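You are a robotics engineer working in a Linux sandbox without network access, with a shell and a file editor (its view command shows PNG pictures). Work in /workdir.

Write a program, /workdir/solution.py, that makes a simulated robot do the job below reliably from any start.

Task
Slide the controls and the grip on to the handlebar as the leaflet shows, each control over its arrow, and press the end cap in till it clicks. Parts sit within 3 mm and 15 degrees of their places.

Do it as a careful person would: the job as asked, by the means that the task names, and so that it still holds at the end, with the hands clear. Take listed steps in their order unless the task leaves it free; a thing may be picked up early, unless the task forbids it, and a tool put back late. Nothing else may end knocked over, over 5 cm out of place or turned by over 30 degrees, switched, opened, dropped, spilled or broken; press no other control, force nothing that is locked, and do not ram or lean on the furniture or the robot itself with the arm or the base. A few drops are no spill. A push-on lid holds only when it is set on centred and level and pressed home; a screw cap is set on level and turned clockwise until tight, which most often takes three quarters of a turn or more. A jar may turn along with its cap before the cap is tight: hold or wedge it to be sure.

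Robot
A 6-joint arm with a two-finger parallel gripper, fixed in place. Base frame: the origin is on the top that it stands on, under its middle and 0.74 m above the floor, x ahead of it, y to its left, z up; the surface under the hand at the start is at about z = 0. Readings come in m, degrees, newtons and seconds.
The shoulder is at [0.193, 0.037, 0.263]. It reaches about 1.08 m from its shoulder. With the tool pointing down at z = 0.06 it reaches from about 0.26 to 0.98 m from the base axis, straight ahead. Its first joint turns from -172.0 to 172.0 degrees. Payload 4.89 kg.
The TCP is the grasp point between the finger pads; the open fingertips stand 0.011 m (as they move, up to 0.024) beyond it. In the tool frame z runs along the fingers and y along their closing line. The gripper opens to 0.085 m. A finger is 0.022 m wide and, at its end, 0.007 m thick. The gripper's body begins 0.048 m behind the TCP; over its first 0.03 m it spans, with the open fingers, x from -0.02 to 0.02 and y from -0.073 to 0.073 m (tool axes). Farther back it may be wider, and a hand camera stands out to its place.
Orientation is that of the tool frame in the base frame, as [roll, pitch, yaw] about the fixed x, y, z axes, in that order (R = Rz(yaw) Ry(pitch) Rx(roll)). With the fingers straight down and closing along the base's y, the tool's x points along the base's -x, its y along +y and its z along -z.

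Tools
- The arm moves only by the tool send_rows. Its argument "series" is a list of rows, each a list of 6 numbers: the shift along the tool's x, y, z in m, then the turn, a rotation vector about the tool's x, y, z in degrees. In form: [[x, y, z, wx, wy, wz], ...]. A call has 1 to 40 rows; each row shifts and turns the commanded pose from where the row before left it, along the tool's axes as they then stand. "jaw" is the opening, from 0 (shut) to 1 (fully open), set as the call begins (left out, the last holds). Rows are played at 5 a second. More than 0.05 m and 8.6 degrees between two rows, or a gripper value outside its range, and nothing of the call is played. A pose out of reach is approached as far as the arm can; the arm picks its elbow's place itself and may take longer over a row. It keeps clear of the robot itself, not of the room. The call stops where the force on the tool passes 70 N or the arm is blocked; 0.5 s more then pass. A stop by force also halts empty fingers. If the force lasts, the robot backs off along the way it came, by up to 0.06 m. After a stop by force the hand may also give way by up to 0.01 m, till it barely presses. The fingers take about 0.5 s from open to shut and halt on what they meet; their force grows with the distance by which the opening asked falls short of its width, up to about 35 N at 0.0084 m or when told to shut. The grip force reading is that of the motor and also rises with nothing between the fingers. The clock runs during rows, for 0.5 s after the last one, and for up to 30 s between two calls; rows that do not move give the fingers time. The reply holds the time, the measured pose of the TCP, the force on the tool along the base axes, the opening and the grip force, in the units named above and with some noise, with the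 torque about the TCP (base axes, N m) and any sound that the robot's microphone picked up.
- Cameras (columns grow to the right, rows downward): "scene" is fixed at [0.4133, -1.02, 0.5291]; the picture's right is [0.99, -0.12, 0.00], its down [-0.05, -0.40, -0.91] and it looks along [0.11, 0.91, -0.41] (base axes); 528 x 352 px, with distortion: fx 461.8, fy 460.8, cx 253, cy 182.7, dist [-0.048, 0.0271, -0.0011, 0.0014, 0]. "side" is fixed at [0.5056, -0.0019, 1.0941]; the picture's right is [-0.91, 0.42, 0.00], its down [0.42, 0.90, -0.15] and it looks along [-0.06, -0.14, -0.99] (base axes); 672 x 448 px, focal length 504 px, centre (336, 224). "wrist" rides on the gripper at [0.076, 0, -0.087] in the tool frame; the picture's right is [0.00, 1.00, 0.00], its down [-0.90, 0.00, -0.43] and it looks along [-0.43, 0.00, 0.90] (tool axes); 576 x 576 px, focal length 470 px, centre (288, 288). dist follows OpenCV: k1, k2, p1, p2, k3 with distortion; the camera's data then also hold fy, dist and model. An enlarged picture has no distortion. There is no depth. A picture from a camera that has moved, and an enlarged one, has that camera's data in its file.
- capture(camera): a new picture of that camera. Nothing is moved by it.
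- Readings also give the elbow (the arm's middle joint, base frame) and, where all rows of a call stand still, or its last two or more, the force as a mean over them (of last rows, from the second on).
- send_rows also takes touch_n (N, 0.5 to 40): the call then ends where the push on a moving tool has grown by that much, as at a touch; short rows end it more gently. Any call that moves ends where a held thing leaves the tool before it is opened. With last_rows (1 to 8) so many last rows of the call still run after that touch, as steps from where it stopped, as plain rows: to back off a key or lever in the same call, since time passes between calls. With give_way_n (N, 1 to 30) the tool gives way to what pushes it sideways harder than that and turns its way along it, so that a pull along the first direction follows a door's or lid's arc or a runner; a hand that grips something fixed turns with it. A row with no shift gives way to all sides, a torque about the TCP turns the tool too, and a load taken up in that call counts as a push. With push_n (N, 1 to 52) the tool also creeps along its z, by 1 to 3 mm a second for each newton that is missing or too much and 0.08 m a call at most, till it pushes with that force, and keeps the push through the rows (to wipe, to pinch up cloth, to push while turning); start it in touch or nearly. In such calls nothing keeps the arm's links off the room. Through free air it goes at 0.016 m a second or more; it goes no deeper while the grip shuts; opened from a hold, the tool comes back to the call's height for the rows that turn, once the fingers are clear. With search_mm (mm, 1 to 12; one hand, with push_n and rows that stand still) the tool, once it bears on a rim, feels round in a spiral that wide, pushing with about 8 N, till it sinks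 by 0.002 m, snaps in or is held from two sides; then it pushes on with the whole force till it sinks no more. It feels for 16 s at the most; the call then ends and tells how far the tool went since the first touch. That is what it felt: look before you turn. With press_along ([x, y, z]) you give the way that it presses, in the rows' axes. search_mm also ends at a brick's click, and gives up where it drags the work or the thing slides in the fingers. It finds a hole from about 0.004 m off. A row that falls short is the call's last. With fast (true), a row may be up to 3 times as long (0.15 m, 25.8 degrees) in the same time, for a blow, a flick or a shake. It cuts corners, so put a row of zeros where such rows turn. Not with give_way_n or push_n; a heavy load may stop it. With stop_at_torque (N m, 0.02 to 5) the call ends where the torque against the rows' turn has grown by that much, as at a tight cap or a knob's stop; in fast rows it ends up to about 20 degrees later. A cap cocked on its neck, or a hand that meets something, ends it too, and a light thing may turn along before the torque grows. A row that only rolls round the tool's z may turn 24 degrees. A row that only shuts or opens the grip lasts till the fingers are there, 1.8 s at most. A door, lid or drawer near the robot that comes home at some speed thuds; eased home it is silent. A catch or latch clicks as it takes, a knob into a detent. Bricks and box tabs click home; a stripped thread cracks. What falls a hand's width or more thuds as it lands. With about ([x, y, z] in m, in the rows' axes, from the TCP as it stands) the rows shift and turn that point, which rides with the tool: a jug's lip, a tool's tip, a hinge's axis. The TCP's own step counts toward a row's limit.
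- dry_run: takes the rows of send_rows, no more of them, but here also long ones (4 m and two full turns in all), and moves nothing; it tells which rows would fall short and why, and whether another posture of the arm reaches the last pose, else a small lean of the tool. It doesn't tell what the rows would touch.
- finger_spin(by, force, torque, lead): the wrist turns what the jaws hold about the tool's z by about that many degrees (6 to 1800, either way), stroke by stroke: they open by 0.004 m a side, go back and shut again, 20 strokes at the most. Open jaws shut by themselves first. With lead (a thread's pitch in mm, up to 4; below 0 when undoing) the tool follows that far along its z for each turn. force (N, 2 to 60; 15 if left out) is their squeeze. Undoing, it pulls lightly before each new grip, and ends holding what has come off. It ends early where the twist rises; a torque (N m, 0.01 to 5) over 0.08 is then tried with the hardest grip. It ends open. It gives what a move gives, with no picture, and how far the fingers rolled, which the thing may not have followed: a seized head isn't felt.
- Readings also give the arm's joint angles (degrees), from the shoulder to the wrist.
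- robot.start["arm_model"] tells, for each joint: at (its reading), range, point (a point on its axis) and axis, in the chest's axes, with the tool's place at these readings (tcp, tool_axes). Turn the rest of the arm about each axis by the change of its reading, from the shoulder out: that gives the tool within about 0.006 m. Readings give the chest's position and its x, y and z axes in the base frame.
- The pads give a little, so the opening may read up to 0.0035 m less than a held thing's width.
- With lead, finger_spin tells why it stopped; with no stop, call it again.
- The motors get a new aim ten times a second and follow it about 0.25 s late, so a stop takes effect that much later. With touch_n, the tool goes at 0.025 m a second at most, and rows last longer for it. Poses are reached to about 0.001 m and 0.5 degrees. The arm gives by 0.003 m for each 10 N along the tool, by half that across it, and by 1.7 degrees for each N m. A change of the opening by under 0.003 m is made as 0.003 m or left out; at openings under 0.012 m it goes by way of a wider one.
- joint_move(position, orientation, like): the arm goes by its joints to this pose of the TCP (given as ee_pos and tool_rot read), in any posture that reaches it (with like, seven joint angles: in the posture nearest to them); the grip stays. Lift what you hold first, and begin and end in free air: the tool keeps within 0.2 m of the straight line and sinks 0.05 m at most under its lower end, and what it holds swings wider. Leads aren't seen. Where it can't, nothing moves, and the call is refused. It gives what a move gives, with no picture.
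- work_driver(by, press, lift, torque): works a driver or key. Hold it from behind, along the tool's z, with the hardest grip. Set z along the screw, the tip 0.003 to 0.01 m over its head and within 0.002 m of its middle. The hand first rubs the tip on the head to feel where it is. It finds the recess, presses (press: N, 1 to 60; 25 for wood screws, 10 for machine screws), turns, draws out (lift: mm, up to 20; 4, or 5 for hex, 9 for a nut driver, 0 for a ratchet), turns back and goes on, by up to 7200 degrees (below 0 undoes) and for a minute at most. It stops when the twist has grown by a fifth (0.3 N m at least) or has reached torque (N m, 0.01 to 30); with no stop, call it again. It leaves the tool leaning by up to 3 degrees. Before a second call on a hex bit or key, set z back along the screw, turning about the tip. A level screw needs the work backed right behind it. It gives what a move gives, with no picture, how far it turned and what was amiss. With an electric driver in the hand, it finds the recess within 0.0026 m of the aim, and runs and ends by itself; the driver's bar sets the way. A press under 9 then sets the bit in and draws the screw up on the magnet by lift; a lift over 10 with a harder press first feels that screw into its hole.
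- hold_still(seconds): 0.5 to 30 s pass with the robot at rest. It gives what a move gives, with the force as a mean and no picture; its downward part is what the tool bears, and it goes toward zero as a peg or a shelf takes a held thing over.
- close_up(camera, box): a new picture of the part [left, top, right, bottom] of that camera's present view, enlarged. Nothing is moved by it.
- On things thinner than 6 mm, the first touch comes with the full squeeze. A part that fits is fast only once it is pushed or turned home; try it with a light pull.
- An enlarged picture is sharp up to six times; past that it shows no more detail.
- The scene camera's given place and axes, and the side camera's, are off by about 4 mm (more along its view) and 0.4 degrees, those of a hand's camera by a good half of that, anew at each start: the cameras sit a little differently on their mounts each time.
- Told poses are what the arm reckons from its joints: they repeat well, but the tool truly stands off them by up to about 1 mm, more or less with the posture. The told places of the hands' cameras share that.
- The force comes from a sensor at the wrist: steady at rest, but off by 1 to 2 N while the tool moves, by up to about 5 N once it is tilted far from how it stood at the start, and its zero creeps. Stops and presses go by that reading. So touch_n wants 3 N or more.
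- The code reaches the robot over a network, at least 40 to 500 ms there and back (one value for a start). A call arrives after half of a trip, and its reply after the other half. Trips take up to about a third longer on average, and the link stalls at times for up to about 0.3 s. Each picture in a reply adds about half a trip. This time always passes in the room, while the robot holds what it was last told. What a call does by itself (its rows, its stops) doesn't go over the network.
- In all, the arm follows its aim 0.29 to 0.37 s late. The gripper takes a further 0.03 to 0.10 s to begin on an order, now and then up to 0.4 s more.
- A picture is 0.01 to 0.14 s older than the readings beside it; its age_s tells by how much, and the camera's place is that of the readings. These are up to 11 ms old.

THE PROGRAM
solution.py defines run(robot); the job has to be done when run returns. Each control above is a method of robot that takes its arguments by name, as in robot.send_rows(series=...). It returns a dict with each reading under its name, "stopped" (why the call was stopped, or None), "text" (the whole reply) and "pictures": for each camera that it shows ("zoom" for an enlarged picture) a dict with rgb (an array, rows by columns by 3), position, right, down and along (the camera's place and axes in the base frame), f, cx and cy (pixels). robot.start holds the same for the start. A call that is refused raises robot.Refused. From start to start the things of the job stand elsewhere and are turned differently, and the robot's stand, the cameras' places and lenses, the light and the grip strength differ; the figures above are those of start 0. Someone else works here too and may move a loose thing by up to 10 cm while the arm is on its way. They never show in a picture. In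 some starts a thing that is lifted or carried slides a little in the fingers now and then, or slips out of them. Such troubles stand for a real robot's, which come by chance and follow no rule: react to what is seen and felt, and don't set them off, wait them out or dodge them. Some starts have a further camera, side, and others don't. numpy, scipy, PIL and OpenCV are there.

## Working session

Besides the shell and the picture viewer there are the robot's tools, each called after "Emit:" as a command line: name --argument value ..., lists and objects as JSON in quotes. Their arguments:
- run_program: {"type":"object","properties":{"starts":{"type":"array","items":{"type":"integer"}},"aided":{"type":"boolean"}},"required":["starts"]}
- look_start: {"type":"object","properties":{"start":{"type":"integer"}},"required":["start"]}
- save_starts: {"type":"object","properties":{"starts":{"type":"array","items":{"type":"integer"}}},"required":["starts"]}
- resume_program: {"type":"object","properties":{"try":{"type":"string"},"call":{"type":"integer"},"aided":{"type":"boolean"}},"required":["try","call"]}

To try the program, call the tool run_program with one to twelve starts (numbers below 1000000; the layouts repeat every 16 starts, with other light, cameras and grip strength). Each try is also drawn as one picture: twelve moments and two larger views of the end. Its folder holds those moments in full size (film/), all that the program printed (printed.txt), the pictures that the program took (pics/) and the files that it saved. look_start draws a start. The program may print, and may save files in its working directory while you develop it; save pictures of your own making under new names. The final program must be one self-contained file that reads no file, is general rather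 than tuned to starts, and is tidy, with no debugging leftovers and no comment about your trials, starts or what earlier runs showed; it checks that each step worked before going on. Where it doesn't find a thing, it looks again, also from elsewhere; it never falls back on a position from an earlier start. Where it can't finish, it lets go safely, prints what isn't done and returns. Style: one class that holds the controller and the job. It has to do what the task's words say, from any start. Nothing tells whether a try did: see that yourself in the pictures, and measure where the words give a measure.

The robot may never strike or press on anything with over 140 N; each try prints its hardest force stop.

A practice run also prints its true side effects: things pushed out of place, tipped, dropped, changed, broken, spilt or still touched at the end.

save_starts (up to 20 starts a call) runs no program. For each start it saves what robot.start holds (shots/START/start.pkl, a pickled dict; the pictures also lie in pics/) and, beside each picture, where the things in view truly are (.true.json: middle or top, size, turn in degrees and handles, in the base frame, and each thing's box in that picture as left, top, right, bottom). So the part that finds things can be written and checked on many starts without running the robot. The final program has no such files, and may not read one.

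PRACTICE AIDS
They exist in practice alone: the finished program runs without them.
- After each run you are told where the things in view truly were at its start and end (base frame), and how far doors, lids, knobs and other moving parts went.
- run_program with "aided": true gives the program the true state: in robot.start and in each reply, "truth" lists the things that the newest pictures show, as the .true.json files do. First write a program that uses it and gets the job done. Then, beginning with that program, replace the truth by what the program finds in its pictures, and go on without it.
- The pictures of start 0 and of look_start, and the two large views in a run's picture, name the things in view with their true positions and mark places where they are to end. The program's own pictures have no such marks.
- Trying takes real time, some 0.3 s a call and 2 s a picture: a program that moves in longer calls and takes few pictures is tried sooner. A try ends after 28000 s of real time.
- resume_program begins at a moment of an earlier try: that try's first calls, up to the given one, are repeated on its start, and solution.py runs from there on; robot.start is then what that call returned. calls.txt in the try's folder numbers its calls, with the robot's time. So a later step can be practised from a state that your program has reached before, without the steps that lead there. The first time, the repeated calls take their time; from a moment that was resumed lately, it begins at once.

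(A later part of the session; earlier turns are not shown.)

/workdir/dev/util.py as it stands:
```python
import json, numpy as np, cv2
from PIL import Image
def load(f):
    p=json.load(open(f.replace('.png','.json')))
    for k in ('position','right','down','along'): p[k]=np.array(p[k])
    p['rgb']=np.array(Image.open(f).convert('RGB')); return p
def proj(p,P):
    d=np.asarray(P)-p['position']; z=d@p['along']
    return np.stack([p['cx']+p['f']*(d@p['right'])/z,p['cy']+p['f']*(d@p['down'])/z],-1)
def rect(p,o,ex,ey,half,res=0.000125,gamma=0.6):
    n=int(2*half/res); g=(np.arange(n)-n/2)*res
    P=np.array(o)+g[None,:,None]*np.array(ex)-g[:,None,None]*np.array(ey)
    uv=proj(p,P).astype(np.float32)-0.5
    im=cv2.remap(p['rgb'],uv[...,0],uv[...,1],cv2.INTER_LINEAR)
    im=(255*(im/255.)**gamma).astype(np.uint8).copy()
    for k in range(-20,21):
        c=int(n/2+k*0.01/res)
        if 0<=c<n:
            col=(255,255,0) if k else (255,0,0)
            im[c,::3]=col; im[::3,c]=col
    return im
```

```bash
cd /workdir; sed -n 341,670p src/e_job.py; cat dev/debug.py
```

```text
        upright = [target for _, target in sorted(upright, key=lambda pair: pair[0])]
        pick = next(self.moves(name, pose, upright), None)
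        if pick:
            return pick, upright
        return (direct, None) if direct else self.plan_detour(name, costs, places[:3], upright)

    # ---- handling

    def take(self, name, pick):
        """Shut the fingers on the part, after a last look from close by."""
        shape = FACES[name]
        self.set_jaw(pick.opening)
        self.travel(pick.near)
        view = self.mask(self.picture(apply(pick.part, shape.middle), 2 * shape.radius + 0.03), name)
        pose, share, _ = refine(shape, pick.part, [view], (3, 3, 0.15, 0.2, 0.2, 0.2 if name in ROUND else 4),
                                (3, 2, 1.2, 0.8))
        if share < 0.4 or norm(pose[:3, 3] - pick.part[:3, 3]) > 0.005:
            raise RuntimeError("it isn't where it was")
        pick.tool = pose @ inv(pick.hold)
        self.shut_on(name, pick)

    def shut_on(self, name, pick):
        """Bring the open fingers round the part and shut them; the rubber grip is only squeezed part of the way."""
        tool = pick.tool
        if self.slide(tool @ twist(0.6 * step_between(tool, pick.near))) or self.slide(tool, 0.004, touch_n=6):
            self.slide(pick.near)
            raise RuntimeError("the fingers met something")
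        self.set_jaw(FIRM if name == "grip" else 0)
        width = self.reply["opening"]
        if not (FIRM + 0.002 if name == "grip" else pick.width - 0.003) < width < pick.width + 0.003:
            self.set_jaw(pick.opening)
            self.slide(pick.near)
            raise RuntimeError("the fingers didn't shut on it")
        self.held = SimpleNamespace(name=name, pose=pick.hold, width=pick.width,
                                    least=max(width - 0.003, (width + self.jaw) / 2))
        self.held.pose = inv(self.tool) @ tool @ pick.hold

    def pick_up(self, name, pick):
        lift = frame((pick.lifted - pick.tool)[:3, 3])
        self.take(name, pick)
        self.forget(name)
        self.slide(lift @ self.asked, 0.01)
        self.check_hold()

    def holding(self):
        return self.held is not None and self.held.least < self.reply["opening"] < self.held.width + 0.004

    def let_go(self, opening, away):
        """Open the fingers and draw them back by this shift."""
        self.held = None
        self.set_jaw(opening)
        self.slide(frame(away) @ self.asked, 0.01)

    def put_down(self, targets=None):
        """Set the held part down, at one of these poses or else wherever there is room, and let go."""
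        held, shape = self.held, SHAPES[self.held.name]
        now = self.tool @ held.pose
        anywhere = [resting(shape, up, heading(now[:3, 0]) + yaw, place, place[2])
                    for up in (UP, now[2, :3], -held.pose[2, :3]) for place in self.free_places(held.name, now[:3, 3])
                    for yaw in sorted(range(-180, 180, 30), key=abs)]
        put = self.plan_put(held.name, held.pose, held.width, (targets or []) + anywhere)
        if put is None:
            raise RuntimeError("there is no room to set it down")
        self.travel(raised(put.tool, 0.05))
        if not self.slide(raised(put.tool, 0.012), 0.012):
            self.slide(raised(put.tool, -0.0007), 0.001, touch_n=3.5)
        if self.holding():
            self.loose[held.name], self.merits[held.name] = put.target, SURE + 0.01
        self.let_go(put.opening, (put.away - put.tool)[:3, 3])

    def beside(self, over):
        """A pose near this one from which the camera sees the bar's end past the fingers and the part."""
        view = SimpleNamespace(pose=self.lens, f=self.focal, centre=self.pixels / 2)
        size = (self.pixels,) * 2
        covered = grown(draw(hand_at(round(self.held.width, 3)).shape, np.eye(4), view, size)[0]
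                        | draw(SHAPES[self.held.name], self.held.pose, view, size)[0], 25)
        things, load = self.things(), self.load()
        shifts = [distance * turn(z=azimuth)[:3, 0] + height * UP for height in (0, 0.04)
                  for distance in (0.04, 0.05, 0.06, 0.07, 0.085) for azimuth in range(0, 360, 20)]
        for margin, shift in itertools.product((0.012, 0.004), shifts):
            tool = frame(shift) @ over
            rim = project(view, apply(inv(tool) @ self.stand, BORE.corners))[0]
            if not sample(covered, rim, 1).any() \
                    and self.clearance(joints_for(tool), self.held.width, things, load) > margin:
                return tool
        raise RuntimeError("the bar's end can't be seen past it")

    def sight_bar(self):
        """Measure the bar's end and shift the stand, with what is on it, to suit."""
        view = self.picture(apply(self.stand, BAR_TOP * UP), 0.055)
        fits = [refine(BORE, self.stand @ frame((x, y, 0)), [view], (5, 5, 0.3, 0.01, 0.01, 0.01), (3, 2, 1, 0.5))[:2]
                for x, y in itertools.product((0, -0.006, 0.006), repeat=2)]
        stand, share = max(fits, key=lambda fit: fit[1])
        if share < 0.6:
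            self.stand_in_doubt = True
            raise RuntimeError("the bar's end isn't where it was")
        self.shift_stand(stand)

    def side_push(self, unloaded):
        return (np.array(self.reply["contact_force"]) - unloaded) * (1, 1, 0)

    def thread(self, mount, unloaded):
        """Start the part on the bar by light pecks, following the push of its chamfer; gives whether that is over."""
        entry = raised(mount.tool, BAR_TOP - mount.seat[2, 3])
        for offset in [0 * UP] + [1.8 * MM * turn(z=azimuth)[:3, 0] for azimuth in (0, 180, 90, 270)]:
            aim, height = frame(offset) @ entry, 0.0045
            self.slide(raised(aim, height), 0.006)
            for _ in range(5):
                stopped = self.follow([raised(aim, h) for h in np.arange(height, -0.008, -0.0007)], touch_n=3.5)
                before, height = height, self.tool[2, 3] - entry[2, 3] + 0.0007
                if not stopped or height < -0.0045 or not self.holding():
                    return True
                push = self.side_push(unloaded)
                aim = frame((self.tool - aim)[:3, 3] * (1, 1, 0)) @ aim
                if norm(push) > 0.55:
                    aim = frame(0.6 * MM * push / norm(push)) @ aim
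                elif height > before - 0.0005:
                    break
        return False

    def thread_grip(self, mount, offset):
        """Stand the grip on the bar's end, let it spring round and push it on; the bar inside then keeps it round."""
        entry = frame(offset) @ raised(mount.tool, BAR_TOP - mount.seat[2, 3])
        self.slide(raised(entry, 0.0045), 0.006)
        self.slide(raised(entry, -0.003), 0.0007, touch_n=3)
        self.set_jaw(EASED)
        pushed = raised(entry, self.tool[2, 3] - entry[2, 3] - 0.009)
        for _ in range(3):
            if not self.slide(pushed, 0.001):
                break
        self.set_jaw(FIRM)
        if self.reply["opening"] < 0.029:
            self.held.pose = inv(self.tool) @ entry @ self.held.pose
            return False
        self.set_jaw(EASED)
        return True

    def lower(self, level, unloaded):
        """Guide the held part down the bar till the tool is at this level, giving way where the bar pushes it."""
        stops = 0
        while self.holding() and stops < 5 and (left := self.asked[2, 3] - level) > 0.0005:
            start = frame(np.clip(self.side_push(unloaded) / 7000, -MM, MM)) @ self.asked
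            if left > 0.006:
                stopped = self.slide(raised(start, -min(left - 0.004, 0.025)), 0.003, touch_n=5)
            else:
                stopped = self.slide(raised(start, -left), 0.001, touch_n=4)
            stuck = stopped and start[2, 3] - self.tool[2, 3] < 0.005
            stops = stops + 1 + 2 * (left < 0.006) if stuck else 0

    def mount(self):
        """Take the held part to the bar, thread it on, guide it down and let go."""
        name = self.held.name
        mount = self.plan_mount(name, self.held.pose, self.held.width)
        for nudge in (0, 1, -1):
            if mount is None:
                raise RuntimeError("it sits too awkwardly in the fingers")
            self.travel(self.beside(mount.over))
            self.sight_bar()
            self.check_hold()
            mount = self.plan_mount(name, self.held.pose, self.held.width, yaws=[mount.yaw])
            if mount is None:
                continue
            self.slide(mount.over)
            unloaded = self.feel()
            self.fitted[name] = mount.seat
            if self.thread_grip(mount, nudge * MM * mount.tool[:3, 0]) if name == "grip" else self.thread(mount, unloaded):
                self.lower(mount.tool[2, 3] + mount.drop, unloaded)
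                depth = BAR_TOP - (self.tool @ self.held.pose)[2, 3]
                if not self.holding() or depth > min(0.03, (BAR_TOP - mount.seat[2, 3]) / 2):
                    self.leave_on_bar(mount.opening)
                    return
            self.slide(mount.over)
            del self.fitted[name]
        raise RuntimeError("it won't go on to the bar")

    def leave_on_bar(self, opening):
        away = self.way_off(self.held.name, self.tool, self.held.pose, opening)
        self.let_go(opening, -0.06 * self.tool[:3, 2] if away is None else (away - self.tool)[:3, 3])

    def side_views(self, name, height, size):
        """Two views of the bar at this height, from the side that the part is to point to."""
        point, views, used = apply(self.stand, height * UP), [], []
        for side in (-40, 40):
            prefer = None if name in ROUND else heading(self.seat(name)[:3, 0]) + side
            used.append(self.look_from(point, 0.28, 52, used, prefer, name))
            views.append(self.mask_stack(self.picture(point, size), name))
        return views

    def inspect(self, name):
        """Look for a part on the bar.  It counts as fitted there, or as loose if it is perched on the bar's end."""
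        seat, shape = self.seat(name), SHAPES[name]
        views = self.side_views(name, seat[2, 3] + shape.middle[2] + 0.01, 0.16)
        fits = [fit_on_bar(name, seat, views)]
        if fits[0][1] < 0.65:
            views += self.side_views(name, 0.2, 0.2) if name != "cap" else []
            places = [(0, 0, z) for z in np.arange(0, BAR_TOP - seat[2, 3] - 0.002, 0.006)]
            places += itertools.product(*[(-0.01, -0.005, 0, 0.005, 0.01)] * 2, [BAR_TOP + 0.0001 - seat[2, 3]])
            starts = [frame(place) @ seat @ turn(z=yaw) for place in places
                      for yaw in range(0, 360, 360 if name in ROUND else 15)]
            starts.sort(key=lambda start: -sum(sorted(showing(shape, start, view)[1] for view in views)[-2:]))
            fits += [fit_on_bar(name, start, views) for start in starts[:5]]
        pose, share = max(fits, key=lambda fit: fit[1])
        if not self.covered(name):
            self.fitted.pop(name, None)
        if share > 0.55 and pose[2, 3] < BAR_TOP - 0.003:
            self.fitted[name] = pose
        elif share > 0.55:
            self.loose[name], self.merits[name] = pose, 1.0

    def seated(self, name):
        """Whether the part was last seen close enough to its place."""
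        error = inv(self.seat(name)) @ self.fitted[name]
        return error[2, 3] < 2.6 * MM and (name in ROUND or abs(heading(error[:3, 0])) < 8)

    def reseat(self, name):
        """Grip a part that is on the bar, turn it over its arrow and guide it down."""
        pose = self.fitted[name]
        pose = frame(np.r_[self.stand[:2, 3], pose[2, 3]]) @ turn(z=heading(pose[:3, 0]))
        plan = self.plan_turn(name, pose)
        self.set_jaw(plan.opening)
        self.travel(plan.near)
        unloaded = self.feel()
        self.shut_on(name, plan)
        if not self.follow(plan.way, touch_n=12):
            self.lower(plan.end[2, 3], unloaded)
        self.fitted[name] = self.tool @ self.held.pose
        self.leave_on_bar(plan.opening)

    def press_cap(self):
        """Push the end cap home with the shut fingers, harder each time until it clicks."""
        self.set_jaw(0)
        top = apply(self.stand, (0, 0, self.fitted["cap"][2, 3] + RING_HEIGHTS["cap"] * MM))
        things = self.things()
        options = [frame(top + (fingertip(0) + 0.02) * UP) @ hand_axes(azimuth, 0) for azimuth in range(0, 360, 30)]
        options = [tool for tool in options if self.clearance(joints_for(tool), 0, things) > 0.012]
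        if not options:
            raise RuntimeError("the hand can't get over it")
        tool = min(options, key=lambda tool: np.abs(joints_for(tool) - self.joints).max())
        self.travel(tool)
        self.slide(raised(tool, -0.025), 0.002, touch_n=4)
        for force in (16, 26, 38):
            self.send([STILL] * 12, push_n=force)
            if self.clicked:
                break
        self.presses += 1
        self.slide(raised(self.asked, 0.05))
        self.asked = self.tool

    def fetch(self, name):
        """Take a loose part to the bar or, where no grip on it allows that, set it down in a better way."""
        pick, targets = self.plan(name)
        self.tries[name, pick.number] += 1
        self.pick_up(name, pick)
        if targets:
            self.put_down(targets)
        else:
            self.mount()

    def fit(self, name):
        """Get one part on to its seat, and see that it is there."""
        reason, misses = "it doesn't stay at its place", 0
        for _ in range(30):
            try:
                self.recover()
                if name in self.fitted or not self.locate(name):
                    self.inspect(name)
                if name in self.loose:
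                    self.fetch(name)
                elif name not in self.fitted:
                    reason, misses = "it isn't to be seen", misses + 1
                    self.stand_in_doubt = misses % 3 == 2
                    if misses > 7:
                        break
                elif name == "cap" and (self.presses < (1 if self.clicked else 2) or not self.seated(name)):
                    self.press_cap()
                elif self.seated(name):
                    return
                else:
                    self.reseat(name)
            except self.troubles as error:
                reason = error
                print(f"{name}: {error}")
        raise RuntimeError(f"the {name} isn't at its place: {reason}")

    def recover(self):
        """Get the hand clear and, after a setback, set down what it still holds."""
        if self.held:
            self.last_held_at = [self.tool[:3, 3] * (1, 1, 0) + 0.02 * UP]
        if not self.holding():
            self.held = None
        self.back_off()
        if self.held:
            self.put_down()
        if self.stand_in_doubt:
            self.check_stand()

    def give_up(self):
        """Leave the hand empty and clear; with no better place, what it holds goes straight down."""
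        try:
            self.recover()
        except self.troubles:
            if self.holding():
                self.slide(raised(self.tool, -self.tool[2, 3]), 0.004, touch_n=4)
                self.let_go(self.held.width + 0.012, 0.08 * UP)

    def run(self):
        try:
            self.find_stand()
            self.survey()
            for name in ORDER + ORDER[:4]:
                self.fit(name)
        except self.troubles as error:
            print(f"Not done: {error}; not on the bar: {', '.join(n for n in ORDER if n not in self.fitted) or 'nothing'}")
            if self.kit is not None:
                self.give_up()
        else:
            print("All parts are at their places" + ("." if self.clicked else ", but the cap wasn't heard to click."))


def run(robot):
    HandlebarFitter(robot).run()


# ============================ development only ============================
import zlib, pickle, time, traceback, builtins
_FULL=[]; _OUT=[]
def print(*a):
    t=' '.join(map(str,a))
    with open('full.txt','a') as f: f.write(t+'\n')
    if not t.startswith((' ','STAND','LOCATE','PLAN','SEAT')): builtins.print(t[:(3000 if t.startswith('Trace') else 150)])
_N={'display':'clip-on display','bell':'bike bell','lever':'cut-out brake lever','throttle':'blue paddle throttle','collar':'grip collar','grip':'rubber grip','cap':'bar end cap'}
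def _show(T): return f"{np.round(T[:3,3]*1000,1).tolist()} yaw {heading(T[:3,0]):.1f} up {np.round(np.degrees(np.arcsin(np.clip(T[2,:2],-1,1))),1).tolist()} tilt {angle(T[:3,2],UP):.1f}"
def _r(x,n=1): return np.round(np.asarray(x,float),n).tolist()
class _Spy:
    def __init__(s,r): s.r=r; s.start=r.start; s.n=0; s.truth={}; s.Refused=r.Refused; s.see(r.start); s.last=None; s.t0=time.time()
    def see(s,o):
        for t in o.get('truth') or []: s.truth[t['name']]=t
    def __getattr__(s,k):
        f=getattr(s.r,k)
        def g(**kw):
            o=f(**kw); s.n+=1; s.see(o)
            if k=='send_rows':
                ex={a:(_r(b,2) if not isinstance(b,bool) else b) for a,b in kw.items() if a!='series'}
                extra=[l for l in o['text'].split('\n') if l.split(':')[0] not in o and not l.startswith(('chest','joints','hardest','truth','mean')) and l.strip()]
                print(f"    #{s.n} t{o['time']:.0f} n{len(kw['series'])} {ex or ''} p{_r(np.array(o['ee_pos'])*1000)} F{o['contact_force']} w{o['opening']*1000:.1f}",('STOP '+str(o['stopped']).replace('the force on the tool changed by as much as was asked','touch').replace('stopped in ','').split(';')[0][:70]) if o['stopped'] else '',('HEARD '+str(o['heard'])) if o.get('heard') else '',' | '.join(extra)[:200] if 'push_n' in kw else '')
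            elif o.get('pictures'): s.last=list(o['pictures'].values())[0]
            return o
        return g
_LOG=[]
class Debug(HandlebarFitter):
    def picture(s,*a,**k):
        v=super().picture(*a,**k); v.n=s.robot.n; v.args=dict(n=v.n,white=s.white,fix=s.lens_fix,skew=s.skew,lens=s.lens.copy(),tool=v.tool,opening=s.reply['opening'],dist=float(project(v,a[0])[1]) if a else s.tool[2,3]+.1); s.views.append(v)
        if len(s.views)>6: s.views[-7]=None
        return v
    def note(s,kind,name,pose,since,**k):
        _LOG.append(dict(kind=kind,name=name,pose=pose,views=[dict(v.args,hidden=np.packbits(v.hidden>0),behind=zlib.compress(v.behind.tobytes())) for v in s.views[since:]],kit=s.kit,stand=s.stand,loose=dict(s.loose),fitted=dict(s.fitted),**k))
    def true(s,name):
        t=s.robot.truth.get(_N[name])
        if not t: return ''
        a=np.radians(t['yaw']); c=np.array(t['centre'][:2])+{'display':7.5,'bell':18,'lever':24.5,'throttle':15.7}.get(name,0)*MM*np.array([-np.sin(a),np.cos(a)])
        return f"TRUE {_r(c*1000)} z{_r(np.array(t['foot_top_z'])*1000,0)} yaw {(t['yaw']+90)%360-180} tilt {t['tilt']}"
    def find_stand(s):
        s.views=[]
        try: super().find_stand()
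        finally:
            if s.stand is not None: s.note('stand','stand',s.stand,max(0,len(s.views)-4))
        print('STAND',_show(s.stand),'fix',_r(step_between(np.eye(4),s.lens_fix)*[1000,1000,1000,1,1,1],2),'skew',_r(s.skew[:3,3]*1000,2),'white',s.white,s.robot.truth.get('handlebar stand'))
    def spot_parts(s,v):
        old=dict(s.loose); t=time.time(); s.note('survey','',None,len(s.views)-1,merits=dict(s.merits),truth=dict(s.robot.truth)); super().spot_parts(v)
        for n in s.loose:
            if old.get(n) is not s.loose[n]: print('  SPOT',n,f'{s.merits[n]:.2f}',_show(s.loose[n]),s.true(n))
        for n in old:
            if n not in s.loose: print('  LOST',n)
        print('  spot time',round(time.time()-t,1),'pic',v.n)
    def best_fit(s,name,views,matches):
        t=time.time(); pose,share=super().best_fit(name,views,matches)
        print('LOCATE',name,f'merit {matches[0][0]:.2f} share {share:.2f}',_show(pose),s.true(name),f'({time.time()-t:.1f}s)'); s.note('locate',name,pose,len(s.views)-len(views),share=share); return pose,share
    def plan(s,name):
        t=time.time(); p,tg=super().plan(name)
        print('PLAN',name,f'cost {p.cost:.1f} lean {angle(p.tool[:3,2],-UP)*np.sign(p.tool[2,0]):.0f} az {heading(-(inv(p.hold))[:3,2]):.0f} w {p.width*1000:.1f} open {p.opening*1000:.0f}','q',_r(joints_for(p.tool),0),'RESTAGE' if tg else 'direct',f'({time.time()-t:.1f}s)'); return p,tg
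    def take(s,name,pick):
        k=len(s.views); _SH.clear()
        try: super().take(name,pick)
        finally:
            print('  TAKE share',_r(_SH,2),'shift',_r((s.tool@s.held.pose-pick.part)[:3,3]*1000) if s.held else '','w',s.reply['opening'])
            if len(s.views)>k: _LOG.append(dict(kind='near',name=name,pose=pick.part,views=[dict(s.views[k].args,hidden=np.packbits(s.views[k].hidden>0))]))
    def check_hold(s):
        old=s.held.pose; k=len(s.views); _SH.clear()
        try: super().check_hold()
        finally:
            d=step_between(old,s.held.pose)
            print('  HOLD',s.held.name,'change',_r(d*[1000,1000,1000,1,1,1]),'shares',_r(_SH,2),'in tool',_r(s.held.pose[:3,3]*1000),'axis',_r(np.degrees(np.arcsin(s.held.pose[1,2]))),_show(s.tool@s.held.pose),s.true(s.held.name))
            if len(s.views)>k: s.note('hold',s.held.name,s.views[k].tool@s.held.pose,k,before=s.views[k].tool@old)
    def sight_bar(s):
        old=s.stand; k=len(s.views); _SH.clear()
        try: super().sight_bar()
        finally: print('  BAR moved',_r((s.stand-old)[:2,3]*1000,2),'share',_r(max(_SH or [0]),2)); s.note('bar','bore',s.stand,k)
    def thread(s,m,u):
        print(f'  MOUNT cost {m.cost:.1f} drop {m.drop*1000:.0f} lean {angle(m.tool[:3,2],-UP):.0f} az {heading(-(inv(s.stand)@m.tool)[:3,2]):.0f} q',_r(joints_for(m.tool),0))
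        ok=super().thread(m,u); print('  THREAD',ok,_show(inv(s.stand)@s.tool@s.held.pose) if s.held else ''); return ok
    def thread_grip(s,m,o):
        print(f'  MOUNT cost {m.cost:.1f} drop {m.drop*1000:.0f} q',_r(joints_for(m.tool),0)); ok=super().thread_grip(m,o); print('  THREAD',ok,_show(inv(s.stand)@s.tool@s.held.pose)); return ok
    def inspect(s,name):
        k=len(s.views); _FB.clear(); t=time.time(); super().inspect(name); pose=s.fitted.get(name,s.loose.get(name))
        print('SEAT',name,'shares',_r(_FB,2),_show(inv(s.seat(name))@pose) if pose is not None else None,s.true(name),f'({time.time()-t:.0f}s)'); s.note('seat',name,pose if pose is not None else s.seat(name),k)
    def plan_turn(s,name,pose):
        t=time.time(); p=super().plan_turn(name,pose); print('TURN',name,f'w {p.width*1000:.0f} lean {angle(p.tool[:3,2],-UP):.0f}',_show(inv(s.seat(name))@p.end@p.hold),f'({time.time()-t:.0f}s)'); return p
    def fit(s,name):
        _LOG.append(dict(kind='fit',name=name,pose=None,views=[],n=s.robot.n,state=_state(s))); print('  FIT',name,'call',s.robot.n,'t',s.reply['time']); pickle.dump(_LOG,open('log.pkl','wb')); super().fit(name)
def _state(s): return pickle.loads(pickle.dumps({k:v for k,v in s.__dict__.items() if k not in('robot','views','reply','troubles')}))
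_RE=RuntimeError; _D=[]
class RuntimeError(_RE):
    def __init__(s,m):
        super().__init__(m)
        if _D: _LOG.append(dict(kind='error',name=m[:14].replace(' ','_'),pose=None,views=[],state=pickle.loads(pickle.dumps({k:v for k,v in _D[0].__dict__.items() if k not in('robot','views','reply','troubles')}))))
_SH=[]; _refine=refine
def refine(*a,**k):
    out=_refine(*a,**k); _SH.append(out[1]); return out
_FB=[]; _fob=fit_on_bar; _fr=fit_rims
def fit_on_bar(*a):
    out=_fob(*a); _FB.append(out[1]); return out
def fit_rims(*a):
    out=_fr(*a); _SH.append(out[1]); return out
def run(robot):
    d=Debug(_Spy(robot)); d.troubles=(RuntimeError,robot.Refused); _D.append(d); t=time.time(); c=time.process_time()
    try: d.run()
    except Exception: print(traceback.format_exc())
    finally:
        pickle.dump(_LOG,open('log.pkl','wb')); print('END real',round(time.time()-t),'cpu',round(time.process_time()-c),'calls',d.robot.n,'pictures',len(d.views),'sim',d.reply['time'])
```

Emit:
run_program --starts '[33,34,19,36,30,31]'

```text
start 33: the program ran to its end; ended at 711 s after 350 calls; force stops 0; side effects: none; picture: runs/031_start33/film.png
truly, at the start (base frame, m): clip-on display middle [0.682, -0.395, 0.026], turned 41.0 degrees; bike bell middle [0.416, -0.188, 0.018], turned 117.0 degrees; cut-out brake lever middle [0.68, -0.297, 0.073], turned -126.0 degrees; blue paddle throttle middle [0.211, -0.214, 0.02], turned -176.0 degrees; grip collar middle [0.548, -0.33, 0.014], turned 163.0 degrees; rubber grip middle [0.181, -0.354, 0.054], turned -133.0 degrees; bar end cap middle [0.42, -0.506, 0.012], turned -83.0 degrees; handlebar stand middle [0.44, -0.335, 0.118], turned -180.0 degrees; handlebar kit board middle [0.44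, -0.325, 0.005], turned -180.0 degrees
truly, at the end (base frame, m): clip-on display middle [0.44, -0.328, 0.066], turned 179.0 degrees; bike bell middle [0.458, -0.337, 0.082], turned 86.0 degrees; cut-out brake lever middle [0.442, -0.36, 0.147], turned -1.0 degrees; blue paddle throttle middle [0.425, -0.336, 0.114], turned -87.0 degrees; grip collar middle [0.44, -0.336, 0.13], turned 136.0 degrees; rubber grip middle [0.44, -0.336, 0.18], turned 171.0 degrees; bar end cap middle [0.441, -0.336, 0.225], turned -157.0 degrees; handlebar stand middle [0.44, -0.336, 0.118], turned -180.0 degrees; handlebar kit board middle [0.44, -0.325, 0.005], turned -180.0 degrees; handlebar leaflet middle [0.74, -0.57, 0.133], turned 177.0 degrees
All parts are at their places.
END real 1030 cpu 74 calls 350 pictures 100 sim 711.1

start 34: the program ran to its end; ended at 742 s after 315 calls; force stops 0; side effects: none; picture: runs/031_start34/film.png
truly, at the start (base frame, m): clip-on display middle [0.751, -0.385, 0.026], turned 73.0 degrees; bike bell middle [0.549, -0.198, 0.022], turned 27.0 degrees; cut-out brake lever middle [0.671, -0.336, 0.073], turned 168.0 degrees; blue paddle throttle middle [0.196, -0.275, 0.02], turned -165.0 degrees; grip collar middle [0.444, -0.514, 0.005], turned 94.0 degrees; rubber grip middle [0.136, -0.473, 0.045], turned -112.0 degrees; bar end cap middle [0.384, -0.468, 0.012], turned -13.0 degrees; handlebar stand middle [0.44, -0.335, 0.118], turned -180.0 degrees; handlebar kit board middle [0.44, -0.325, 0.004], turned -180.0 degrees
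truly, at the end (base frame, m): clip-on display middle [0.44, -0.328, 0.066], turned 179.0 degrees; bike bell middle [0.458, -0.336, 0.082], turned 86.0 degrees; cut-out brake lever middle [0.442, -0.359, 0.147], turned 1.0 degrees; blue paddle throttle middle [0.425, -0.336, 0.114], turned -86.0 degrees; grip collar middle [0.44, -0.336, 0.13], turned -83.0 degrees; rubber grip middle [0.439, -0.335, 0.18], turned -174.0 degrees; bar end cap middle [0.44, -0.335, 0.224], turned -79.0 degrees; handlebar stand middle [0.44, -0.335, 0.118], turned -180.0 degrees; handlebar kit board middle [0.44, -0.325, 0.004], turned -180.0 degrees; handlebar leaflet middle [0.71, -0.575, 0.133], turned -180.0 degrees
All parts are at their places.
END real 1028 cpu 72 calls 315 pictures 93 sim 741.3

start 19: the program ran to its end; ended at 100 s after 47 calls; force stops 0; side effects: none; picture: runs/031_start19/film.png
truly, at the start (base frame, m): clip-on display middle [0.301, -0.313, 0.026], turned 71.0 degrees; bike bell middle [0.177, -0.305, 0.013], turned 175.0 degrees; cut-out brake lever middle [0.325, -0.207, 0.073], turned -165.0 degrees; blue paddle throttle middle [0.25, -0.691, 0.02], turned 72.0 degrees; grip collar middle [0.336, -0.599, 0.014], turned -137.0 degrees; rubber grip middle [0.374, -0.727, 0.054], turned -38.0 degrees; bar end cap middle [0.442, -0.56, 0.021], turned 108.0 degrees; handlebar stand middle [0.335, -0.46, 0.118], turned -90.0 degrees; handlebar kit board middle [0.325, -0.46, 0.005], turned -90.0 degrees
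truly, at the end (base frame, m): clip-on display middle [0.031, -0.614, 0.017], turned 116.0 degrees; bike bell middle [0.177, -0.305, 0.013], turned 175.0 degrees; cut-out brake lever middle [0.325, -0.207, 0.073], turned -165.0 degrees; blue paddle throttle middle [0.25, -0.691, 0.02], turned 72.0 degrees; grip collar middle [0.336, -0.599, 0.014], turned -137.0 degrees; rubber grip middle [0.374, -0.727, 0.054], turned -38.0 degrees; bar end cap middle [0.442, -0.56, 0.021], turned 108.0 degrees
display: the arm didn't arrive (stopped in row 15: the held thing left the tool; the commanded pose is now the measured one)
display: the camera can't get a view
display: the camera can't get a view
display: the camera can't get a view
display: the camera can't get a view
display: the camera can't get a view
display: the camera can't get a view
display: the camera can't get a view
display: the camera can't get a view
display: the camera can't get a view
display: the camera can't get a view
display: the camera can't get a view
display: the camera can't get a view
display: the camera can't get a view
display: the camera can't get a view
display: the camera can't get a view
display: the camera can't get a view
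display: the camera can't get a view
display: the camera can't get a view
display: the camera can't get a view
display: the camera can't get a view
display: the camera can't get a view
display: the camera can't get a view
display: the camera can't get a view
display: the camera can't get a view
display: the camera can't get a view
display: the camera can't get a view
display: the camera can't get a view
display: the camera can't get a view
display: the camera can't get a view
Not done: the display isn't at its place: the camera can't get a view; not on the bar: display, bell, lever, throttle, collar, grip, cap
END real 133 cpu 18 calls 47 pictures 21 sim 99.5

start 36: the program ran to its end; ended at 764 s after 342 calls; force stops 0; side effects: none; picture: runs/031_start36/film.png
truly, at the start (base frame, m): clip-on display middle [0.407, -0.04, 0.026], turned 164.0 degrees; bike bell middle [0.538, -0.243, 0.022], turned 131.0 degrees; cut-out brake lever middle [0.411, 0.053, 0.073], turned -130.0 degrees; blue paddle throttle middle [0.691, -0.436, 0.011], turned -134.0 degrees; grip collar middle [0.519, 0.117, 0.012], turned -133.0 degrees; rubber grip middle [0.8, -0.33, 0.054], turned -148.0 degrees; bar end cap middle [0.699, -0.189, 0.021], turned 46.0 degrees; handlebar leaflet middle [0.576, 0.237, 0.133], turned -45.0 degrees
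truly, at the end (base frame, m): clip-on display middle [0.593, -0.129, 0.066], turned -44.0 degrees; bike bell middle [0.585, -0.112, 0.082], turned -135.0 degrees; cut-out brake lever middle [0.614, -0.106, 0.147], turned 134.0 degrees; blue paddle throttle middle [0.609, -0.135, 0.114], turned 47.0 degrees; grip collar middle [0.598, -0.124, 0.13], turned -44.0 degrees; rubber grip middle [0.598, -0.124, 0.18], turned -158.0 degrees; bar end cap middle [0.598, -0.124, 0.224], turned 80.0 degrees; handlebar stand middle [0.598, -0.124, 0.118], turned -45.0 degrees; handlebar kit board middle [0.591, -0.131, 0.005], turned -45.0 degrees; handlebar leaflet middle [0.576, 0.237, 0.133], turned -45.0 degrees
collar: its outline doesn't fit
All parts are at their places.
END real 1029 cpu 65 calls 342 pictures 101 sim 763.5

start 30: the program ran to its end; ended at 1233 s after 504 calls; force stops 0; side effects: none; picture: runs/031_start30/film.png
truly, at the start (base frame, m): clip-on display middle [0.409, -0.019, 0.026], turned -138.0 degrees; bike bell middle [0.429, -0.136, 0.022], turned 44.0 degrees; cut-out brake lever middle [0.383, 0.085, 0.073], turned 51.0 degrees; blue paddle throttle middle [0.827, -0.432, 0.011], turned 88.0 degrees; grip collar middle [0.558, 0.04, 0.014], turned -68.0 degrees; rubber grip middle [0.679, -0.238, 0.054], turned 85.0 degrees; bar end cap middle [0.827, -0.154, 0.012], turned -56.0 degrees; handlebar leaflet middle [0.554, 0.254, 0.133], turned -41.0 degrees
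truly, at the end (base frame, m): clip-on display middle [0.592, -0.128, 0.066], turned -52.0 degrees; bike bell middle [0.584, -0.111, 0.082], turned -132.0 degrees; cut-out brake lever middle [0.615, -0.106, 0.147], turned 130.0 degrees; blue paddle throttle middle [0.607, -0.135, 0.114], turned 40.0 degrees; grip collar middle [0.598, -0.124, 0.13], turned 2.0 degrees; rubber grip middle [0.598, -0.124, 0.18], turned 62.0 degrees; bar end cap middle [0.598, -0.124, 0.224], turned -56.0 degrees; handlebar stand middle [0.598, -0.124, 0.118], turned -45.0 degrees; handlebar kit board middle [0.59, -0.131, 0.005], turned -45.0 degrees; handlebar leaflet middle [0.554, 0.254, 0.133], turned -41.0 degrees
display: the arm didn't arrive (stopped in row 9: the held thing left the tool; the commanded pose is now the measured one)
lever: the arm didn't arrive (stopped in row 40: the held thing left the tool; the commanded pose is now the measured one)
grip: it isn't in the fingers as it should be
TURN bell w 78 lean 75 [0.0, 0.0, 0.3] yaw 0.0 up [0.0, 0.0] tilt 0.0 (1s)
TURN bell w 78 lean 68 [-0.0, -0.0, 0.4] yaw 0.0 up [0.0, -0.0] tilt 0.0 (1s)
All parts are at their places.
END real 1609 cpu 130 calls 504 pictures 154 sim 1231.9

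start 31: the program ran to its end; ended at 753 s after 312 calls; force stops 0; side effects: none; picture: runs/031_start31/film.png
truly, at the start (base frame, m): clip-on display middle [0.58, -0.261, 0.026], turned 23.0 degrees; bike bell middle [0.343, -0.144, 0.017], turned -130.0 degrees; cut-out brake lever middle [0.327, 0.113, 0.073], turned 1.0 degrees; blue paddle throttle middle [0.691, -0.378, 0.011], turned 94.0 degrees; grip collar middle [0.485, 0.068, 0.014], turned -122.0 degrees; rubber grip middle [0.79, -0.187, 0.045], turned -136.0 degrees; bar end cap middle [0.669, -0.011, 0.012], turned 65.0 degrees; handlebar stand middle [0.491, -0.088, 0.118], turned -45.0 degrees; handlebar kit board middle [0.484, -0.095, 0.005], turned -45.0 degrees
truly, at the end (base frame, m): clip-on display middle [0.487, -0.093, 0.066], turned -45.0 degrees; bike bell middle [0.48, -0.076, 0.082], turned -136.0 degrees; cut-out brake lever middle [0.507, -0.07, 0.147], turned 135.0 degrees; blue paddle throttle middle [0.502, -0.099, 0.114], turned 46.0 degrees; grip collar middle [0.491, -0.088, 0.13], turned 42.0 degrees; rubber grip middle [0.492, -0.088, 0.18], turned -157.0 degrees; bar end cap middle [0.492, -0.088, 0.224], turned 48.0 degrees; handlebar stand middle [0.492, -0.088, 0.118], turned -45.0 degrees; handlebar kit board middle [0.484, -0.095, 0.005], turned -45.0 degrees; handlebar leaflet middle [0.447, 0.294, 0.133], turned -45.0 degrees
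All parts are at their places.
END real 959 cpu 67 calls 312 pictures 93 sim 752.7
```

```bash
cd /workdir; cut -c1-220 runs/031_start19/full.txt | grep -v "can't get a view" | tail -32; cat dev/rbase.py; cat dev/r1.py
```

```text
LOCATE display merit 0.82 share 0.73 [294.0, -310.5, 8.8] yaw -19.1 up [-0.0, 0.0] tilt 0.0  (1.0s)
PLAN display cost -17.0 lean 0 az 180 w 30.8 open 47 q [-73.0, 23.0, 142.0, 165.0, 90.0, -54.0] RESTAGE (4.8s)
    #22 t48 n4 {'jaw': 0.55} p[301.6, -206.9, 220.6] F[0.4, -0.2, -0.1] w47.3   
    #23 t51 n10  p[293.7, -310.5, 94.1] F[0.7, 0.3, 1.0] w47.3   
    #25 t52 n2  p[293.7, -310.5, 70.3] F[0.3, 0.2, 0.6] w47.3   
    #26 t55 n9 {'touch_n': 6.0} p[293.8, -310.7, 34.4] F[0.0, -0.1, 0.3] w47.3   
    #27 t58 n4 {'jaw': 0.0} p[293.8, -310.6, 34.4] F[0.4, -0.1, 0.4] w30.7   
  TAKE share [0.82] shift [-0.2, 0.1, 0.1] w 0.0307
    #28 t60 n6  p[293.6, -309.9, 84.4] F[0.6, 0.2, -0.6] w30.7   
  HOLD display change [-0.6, 0.0, 1.7, 0.2, -1.6, -0.3] shares [0.96] in tool [0.6, 0.2, 23.7] axis -0.2 [293.1, -309.5, 60.7] yaw -19.3 up [1.7, 0.2] tilt 1.7 
    #30 t64 n17  p[136.5, -521.2, 130.9] F[0.2, -0.1, 0.7] w0.0 STOP row 15: the held thing left the tool HEARD thud 
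display: the arm didn't arrive (stopped in row 15: the held thing left the tool; the commanded pose is now the measured one)
    #31 t67 n8  p[110.6, -564.7, 387.9] F[0.2, -0.5, 0.1] w0.0   
    #32 t70 n4 {'jaw': 1.0} p[110.6, -564.8, 387.8] F[0.3, -0.4, 0.0] w85.2   
  spot time 1.1 pic 33
    #34 t74 n10  p[338.4, -307.9, 390.3] F[0.5, -0.2, -0.5] w85.2   
  spot time 0.5 pic 35
    #36 t78 n10  p[303.9, -678.5, 389.6] F[0.6, -0.1, -0.1] w85.2   
  spot time 1.6 pic 37
    #38 t83 n8  p[93.2, -530.6, 382.0] F[0.1, -0.2, -0.1] w85.2   
  SPOT display 0.59 [127.6, -142.1, 0.0] yaw -15.0 up [0.0, 0.0] tilt 0.0 
  spot time 0.8 pic 39
    #40 t87 n7  p[309.8, -580.4, 362.2] F[-0.2, 0.0, 0.1] w85.2   
  spot time 0.0 pic 41
    #42 t91 n10  p[203.6, -268.9, 373.2] F[0.5, -0.2, 0.2] w85.2   
  SPOT display 0.54 [105.2, 257.9, 0.0] yaw 165.0 up [0.0, 0.0] tilt 0.0 
  spot time 0.5 pic 43
    #44 t96 n16  p[283.9, -706.5, 361.3] F[0.5, 0.2, 0.1] w85.2   
  spot time 0.6 pic 45
    #46 t100 n7  p[85.4, -676.7, 380.9] F[0.3, 0.1, -0.3] w85.2   
  spot time 0.6 pic 47
END real 133 cpu 18 calls 47 pictures 21 sim 99.5
def resumed(robot,run,name):
    L=pickle.load(open(f'/workdir/runs/{run}/log.pkl','rb')); e=[e for e in L if e['kind']=='fit' and e['name']==name][0]
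    d=Debug.__new__(Debug); d.__dict__.update(stand_in_doubt=False,presses=0,tries=collections.Counter()); d.__dict__.update(e['state']); d.robot=_Spy(robot); d.views=[]; _D.append(d)
    d.troubles=(RuntimeError,robot.Refused); d.read(robot.start); d.asked=d.tool; return d
def guarded(f):
    def run(robot):
        try: f(robot)
        except Exception: print(traceback.format_exc())
        finally: pickle.dump(_LOG,open('log.pkl','wb'))
    return run
def resumed(robot,run,name):
    L=pickle.load(open(f'/workdir/runs/{run}/log.pkl','rb')); e=[e for e in L if e['kind']=='fit' and e['name']==name][0]
    d=Debug.__new__(Debug); d.__dict__.update(stand_in_doubt=False,presses=0,tries=collections.Counter()); d.__dict__.update(e['state']); d.robot=_Spy(robot); d.views=[]; _D.append(d)
    d.troubles=(RuntimeError,robot.Refused); d.read(robot.start); d.asked=d.tool; return d
def guarded(f):
    def run(robot):
        try: f(robot)
        except Exception: print(traceback.format_exc())
        finally: pickle.dump(_LOG,open('log.pkl','wb'))
    return run
@guarded
def run(robot):
    d=resumed(robot,'027_start25','cap'); d.forget('cap'); d.fitted['cap']=d.seat('cap'); d.clicked=True; d.presses=1; d.jaw=OPEN
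    for n in ORDER[:4]: d.fit(n)
    true=d.stand
    d.check_stand(); print('same',_show(d.stand))
    d.shift_stand(frame((.05,-.04,0))@d.stand@turn(z=10)); d.check_stand(); print('refound',_show(d.stand),_show(true))
    # turn two controls away, then let the job mend it
    for n,a in (('bell',25),('display',-22)):
        h,az=SEATS[n]; SEATS[n]=(h,az+a)
        try: d.reseat(n)
        except RuntimeError as e: print('setup',e)
        SEATS[n]=(h,az); d.fitted[n]=d.seat(n)
    for n in ORDER[:4]: d.fit(n)
```

View /workdir/runs/031_start19/film.png

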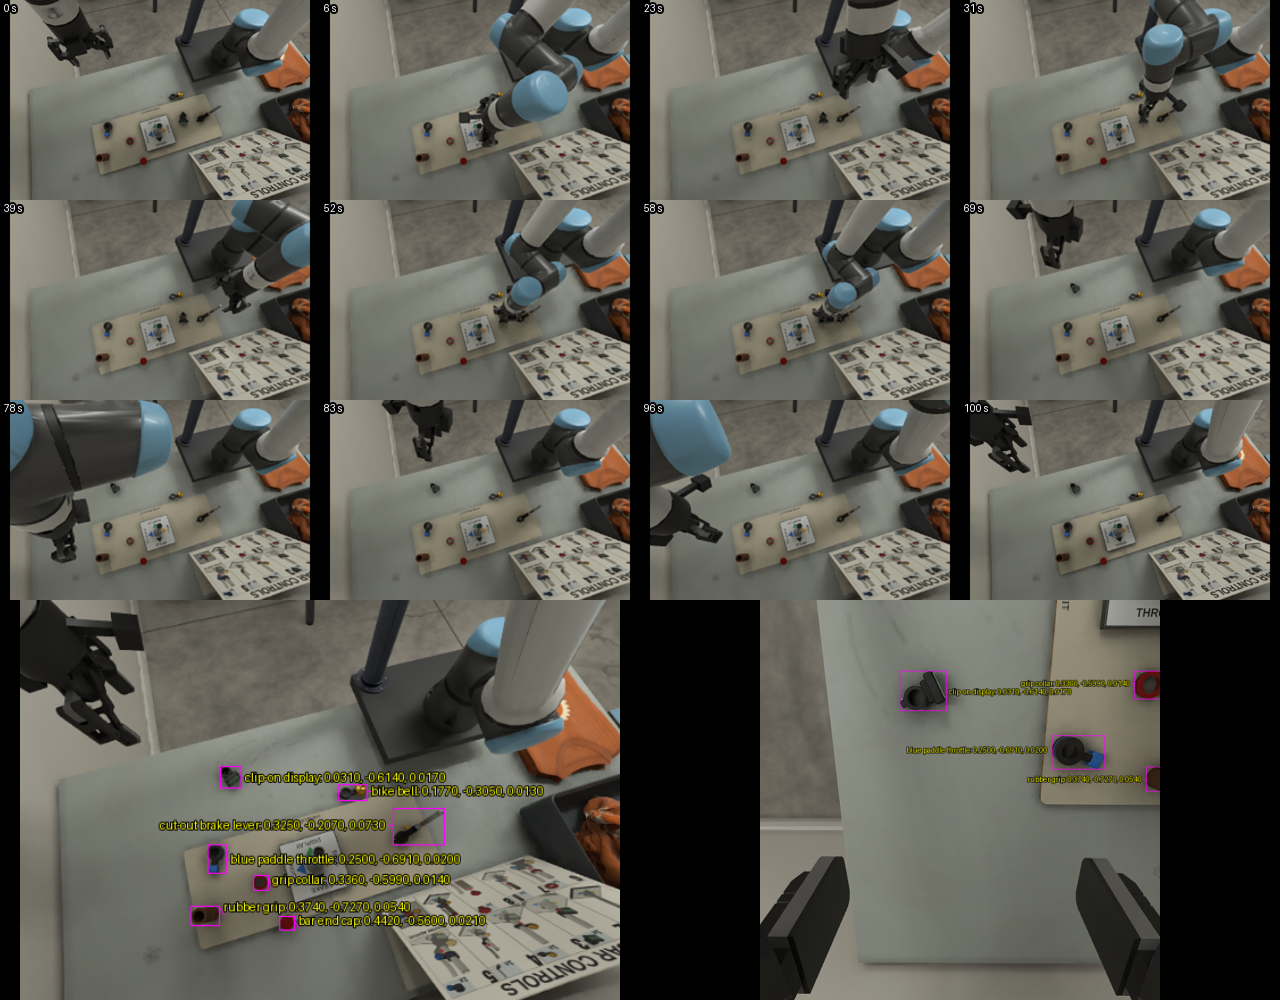

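```bash
cd /workdir; cat dev/vis.py; cat dev/t28.py; cat dev/ed.py; ls runs/031_start19/pics | tail -30
```

```text
import zlib,sys,json,glob,pickle,time; sys.path.insert(0,'/workdir/dev')
from util import load
from PIL import Image
_src=''.join(open(f).read() for f in sorted(glob.glob('/workdir/src/[a-y]_*.py'))); open('/tmp/all.py','w').write(_src); exec(compile(_src,'/tmp/all.py','exec'))
PAL=np.array([[200,200,200],[0,0,0],[255,220,0],[140,80,30],[255,0,0],[0,80,255],[0,200,0],[120,120,120]],np.uint8)
NAMES={'display':'clip-on display','bell':'bike bell','lever':'cut-out brake lever','throttle':'blue paddle throttle','collar':'grip collar','grip':'rubber grip','cap':'bar end cap'}
OFF={'display':7.5,'bell':18,'lever':24.5,'throttle':15.7}
def true_pose(n,t):
    a=np.radians(t['yaw']); c=np.array(t['centre'][:2])+OFF.get(n,0)*MM*np.array([-np.sin(a),np.cos(a)])
    return frame([*c,t['foot_top_z'][0]])@turn(z=t['yaw']-90)
def overlay(shape,pose,v,reach=1.5e-3):
    im=(255*np.clip(v.raw/ max(1,np.percentile(v.raw,97))*0.9,0,1)**0.6).astype(np.uint8).copy()
    im[v.hidden>0]=im[v.hidden>0]//2+np.array([60,0,60],np.uint8)
    m=edge_matches(shape,pose,v,reach)
    if len(m.points):
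      at=project(v,apply(pose,m.points))[0]
      for p,q,s in zip(at,m.found,m.strength):
        if s>0.2: cv2.line(im,tuple(np.round(p*16).astype(int).tolist()),tuple(np.round((p+(q-p)*5)*16).astype(int).tolist()),(255,255,0),1,cv2.LINE_AA,4)
        cv2.circle(im,tuple(np.round(p*16).astype(int).tolist()),20,(0,255,0) if s>0.2 else (255,0,255),-1,cv2.LINE_AA,4)
    return im
def sheet(ims,cols,size,out='/workdir/pics/a.png'):
    ims=[cv2.resize(i,(size,size),interpolation=cv2.INTER_AREA) for i in ims]
    ims+=[np.zeros_like(ims[0])]*(-len(ims)%cols)
    Image.fromarray(np.vstack([np.hstack(ims[k:k+cols]) for k in range(0,len(ims),cols)])).save(out)
def show(T): return f"{np.round(T[:3,3]*1000,1)} yaw {heading(T[:3,0]):.1f} up {np.round(np.degrees(np.arcsin(T[2,:2])),1)} tilt {angle(T[:3,2],UP):.1f}"
def run_dir(k):
    return k if '/' in str(k) else glob.glob(f'/workdir/runs/{int(k):03d}_*')[0]
def log_of(k):
    d=run_dir(k); L=pickle.load(open(d+'/log.pkl','rb'))
    files=sorted(f for f in glob.glob(d+'/pics/*.png') if not f.split('/')[-1].startswith('000_'))
    return d,L,files
def view_of(files,a):
    best=None
    for f in files:
        if f not in _J: _J[f]=json.load(open(f[:-4]+'.json'))
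        j=_J[f]; T=a.get('skew',np.eye(4))@frame(j['position'],np.c_[j['right'],j['down'],j['along']])@a['fix']
        e=np.abs(T-a['tool']@a['lens']).max()+1e-7*abs(int(f.split('/')[-1][:3])-a['n'])
        if best is None or e<best[0]: best=(e,f)
    p=load(best[1]); v=make_view(p,a['white'],a['dist']); v.told=v.pose.copy(); v.pose=a.get('skew',np.eye(4))@v.pose@a['fix']; v.tool=a['tool']; v.file=best[1]
    v.hidden=np.unpackbits(a['hidden'])[:v.labels.size].reshape(v.labels.shape)
    if 'behind' in a: v.behind=np.frombuffer(zlib.decompress(a['behind']),np.uint8).reshape(v.labels.shape).copy()
    return v
_J={}
def shape_of(n): return {'stand':LABEL,'bore':BORE}.get(n) or SHAPES[n]
def state_of(e,start=0):
    class R: pass
    r=R(); r.start=pickle.load(open(f'/workdir/shots/{start}/start.pkl','rb')); h=HandlebarFitter(r)
    if 'state' in e: h.__dict__.update(e['state']); return h
    h.kit,h.stand,h.loose,h.fitted=e['kit'],e['stand'],dict(e['loose']),dict(e['fitted']); h.merits={n:.7 for n in h.loose}
    h.tool=h.asked=e['views'][0]['tool']; h.joints=joints_for(h.tool); h.lens=e['views'][0]['lens']; return h
def why(h,joints,opening,things,load=None):
    if joints is None: return 'unreachable'
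    tool,balls=arm_at(joints); hand=hand_at(round(opening,3)); local=apply(inv(tool),things.points); g=box_gaps(local,hand.boxes)-things.room
    return dict(hand_room=h.room_gaps(apply(tool,hand.points)).min(),arm_room=np.min(h.room_gaps(balls[:,:3])-balls[:,3]),arm_things=np.min(things.tree.query(balls[:,:3])[0]-balls[:,3]),hand_things=g.min(),at=np.round(local[g.argmin()]*1000).tolist(),self=np.min(box_gaps(apply(inv(tool),balls[:13,:3]),hand.boxes)-balls[:13,3]))
def mm(d): return {k:(round(v*1000,1) if isinstance(v,float) else v) for k,v in d.items()} if isinstance(d,dict) else d
exec(open('/workdir/dev/vis.py').read())
name=sys.argv[1]; ims=[]
for d in sorted(glob.glob('/workdir/runs/02[67]_*'))[::int(sys.argv[2])]:
    d,L,files=log_of(d)
    es=[e for e in L if e['kind']=='locate' and e['name']==name][-1:]
    for e in es:
        print(d[-8:],round(e['share'],2))
        ims+=[overlay(SHAPES[name],e['pose'],view_of(files,a))[130:-130,130:-130] for a in e['views']]
sheet(ims[:12],4,430)
import re
def sub(f,a,b):
    p='/workdir/src/'+f; s=open(p).read()
    assert s.count(a)==1,(f,s.count(a),a[:60]); open(p,'w').write(s.replace(a,b))
def between(f,a,b,new):
    p='/workdir/src/'+f; s=open(p).read()
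    assert s.count(a)==1,(f,s.count(a),a); i=s.index(a); j=s.index(b,i+1) if b else len(s)
    open(p,'w').write(s[:i]+new+s[j:])
def method(f,name,new):
    """replace a def (function or method) by name"""
    p='/workdir/src/'+f; s=open(p).read()
    m=re.search(r'^( *)def '+name+r'\(',s,re.M); ind=m.group(1)
    e=re.search(r'\n+(?='+(ind+r'(def |# ----|@)|' if ind else '')+r'[^\s])',s[m.end():]); j=m.end()+e.start() if e else len(s.rstrip())
    open(p,'w').write(s[:m.start()]+new.strip('\n')+s[j:])
017_wrist.json
017_wrist.png
020_wrist.json
020_wrist.png
021_zoom.json
021_zoom.png
023_zoom.json
023_zoom.png
026_zoom.json
026_zoom.png
030_zoom.json
030_zoom.png
037_zoom.json
037_zoom.png
043_wrist.json
043_wrist.png
045_wrist.json
045_wrist.png
048_wrist.json
048_wrist.png
050_wrist.json
050_wrist.png
053_wrist.json
053_wrist.png
056_wrist.json
056_wrist.png
059_wrist.json
059_wrist.png
061_wrist.json
061_wrist.png
```

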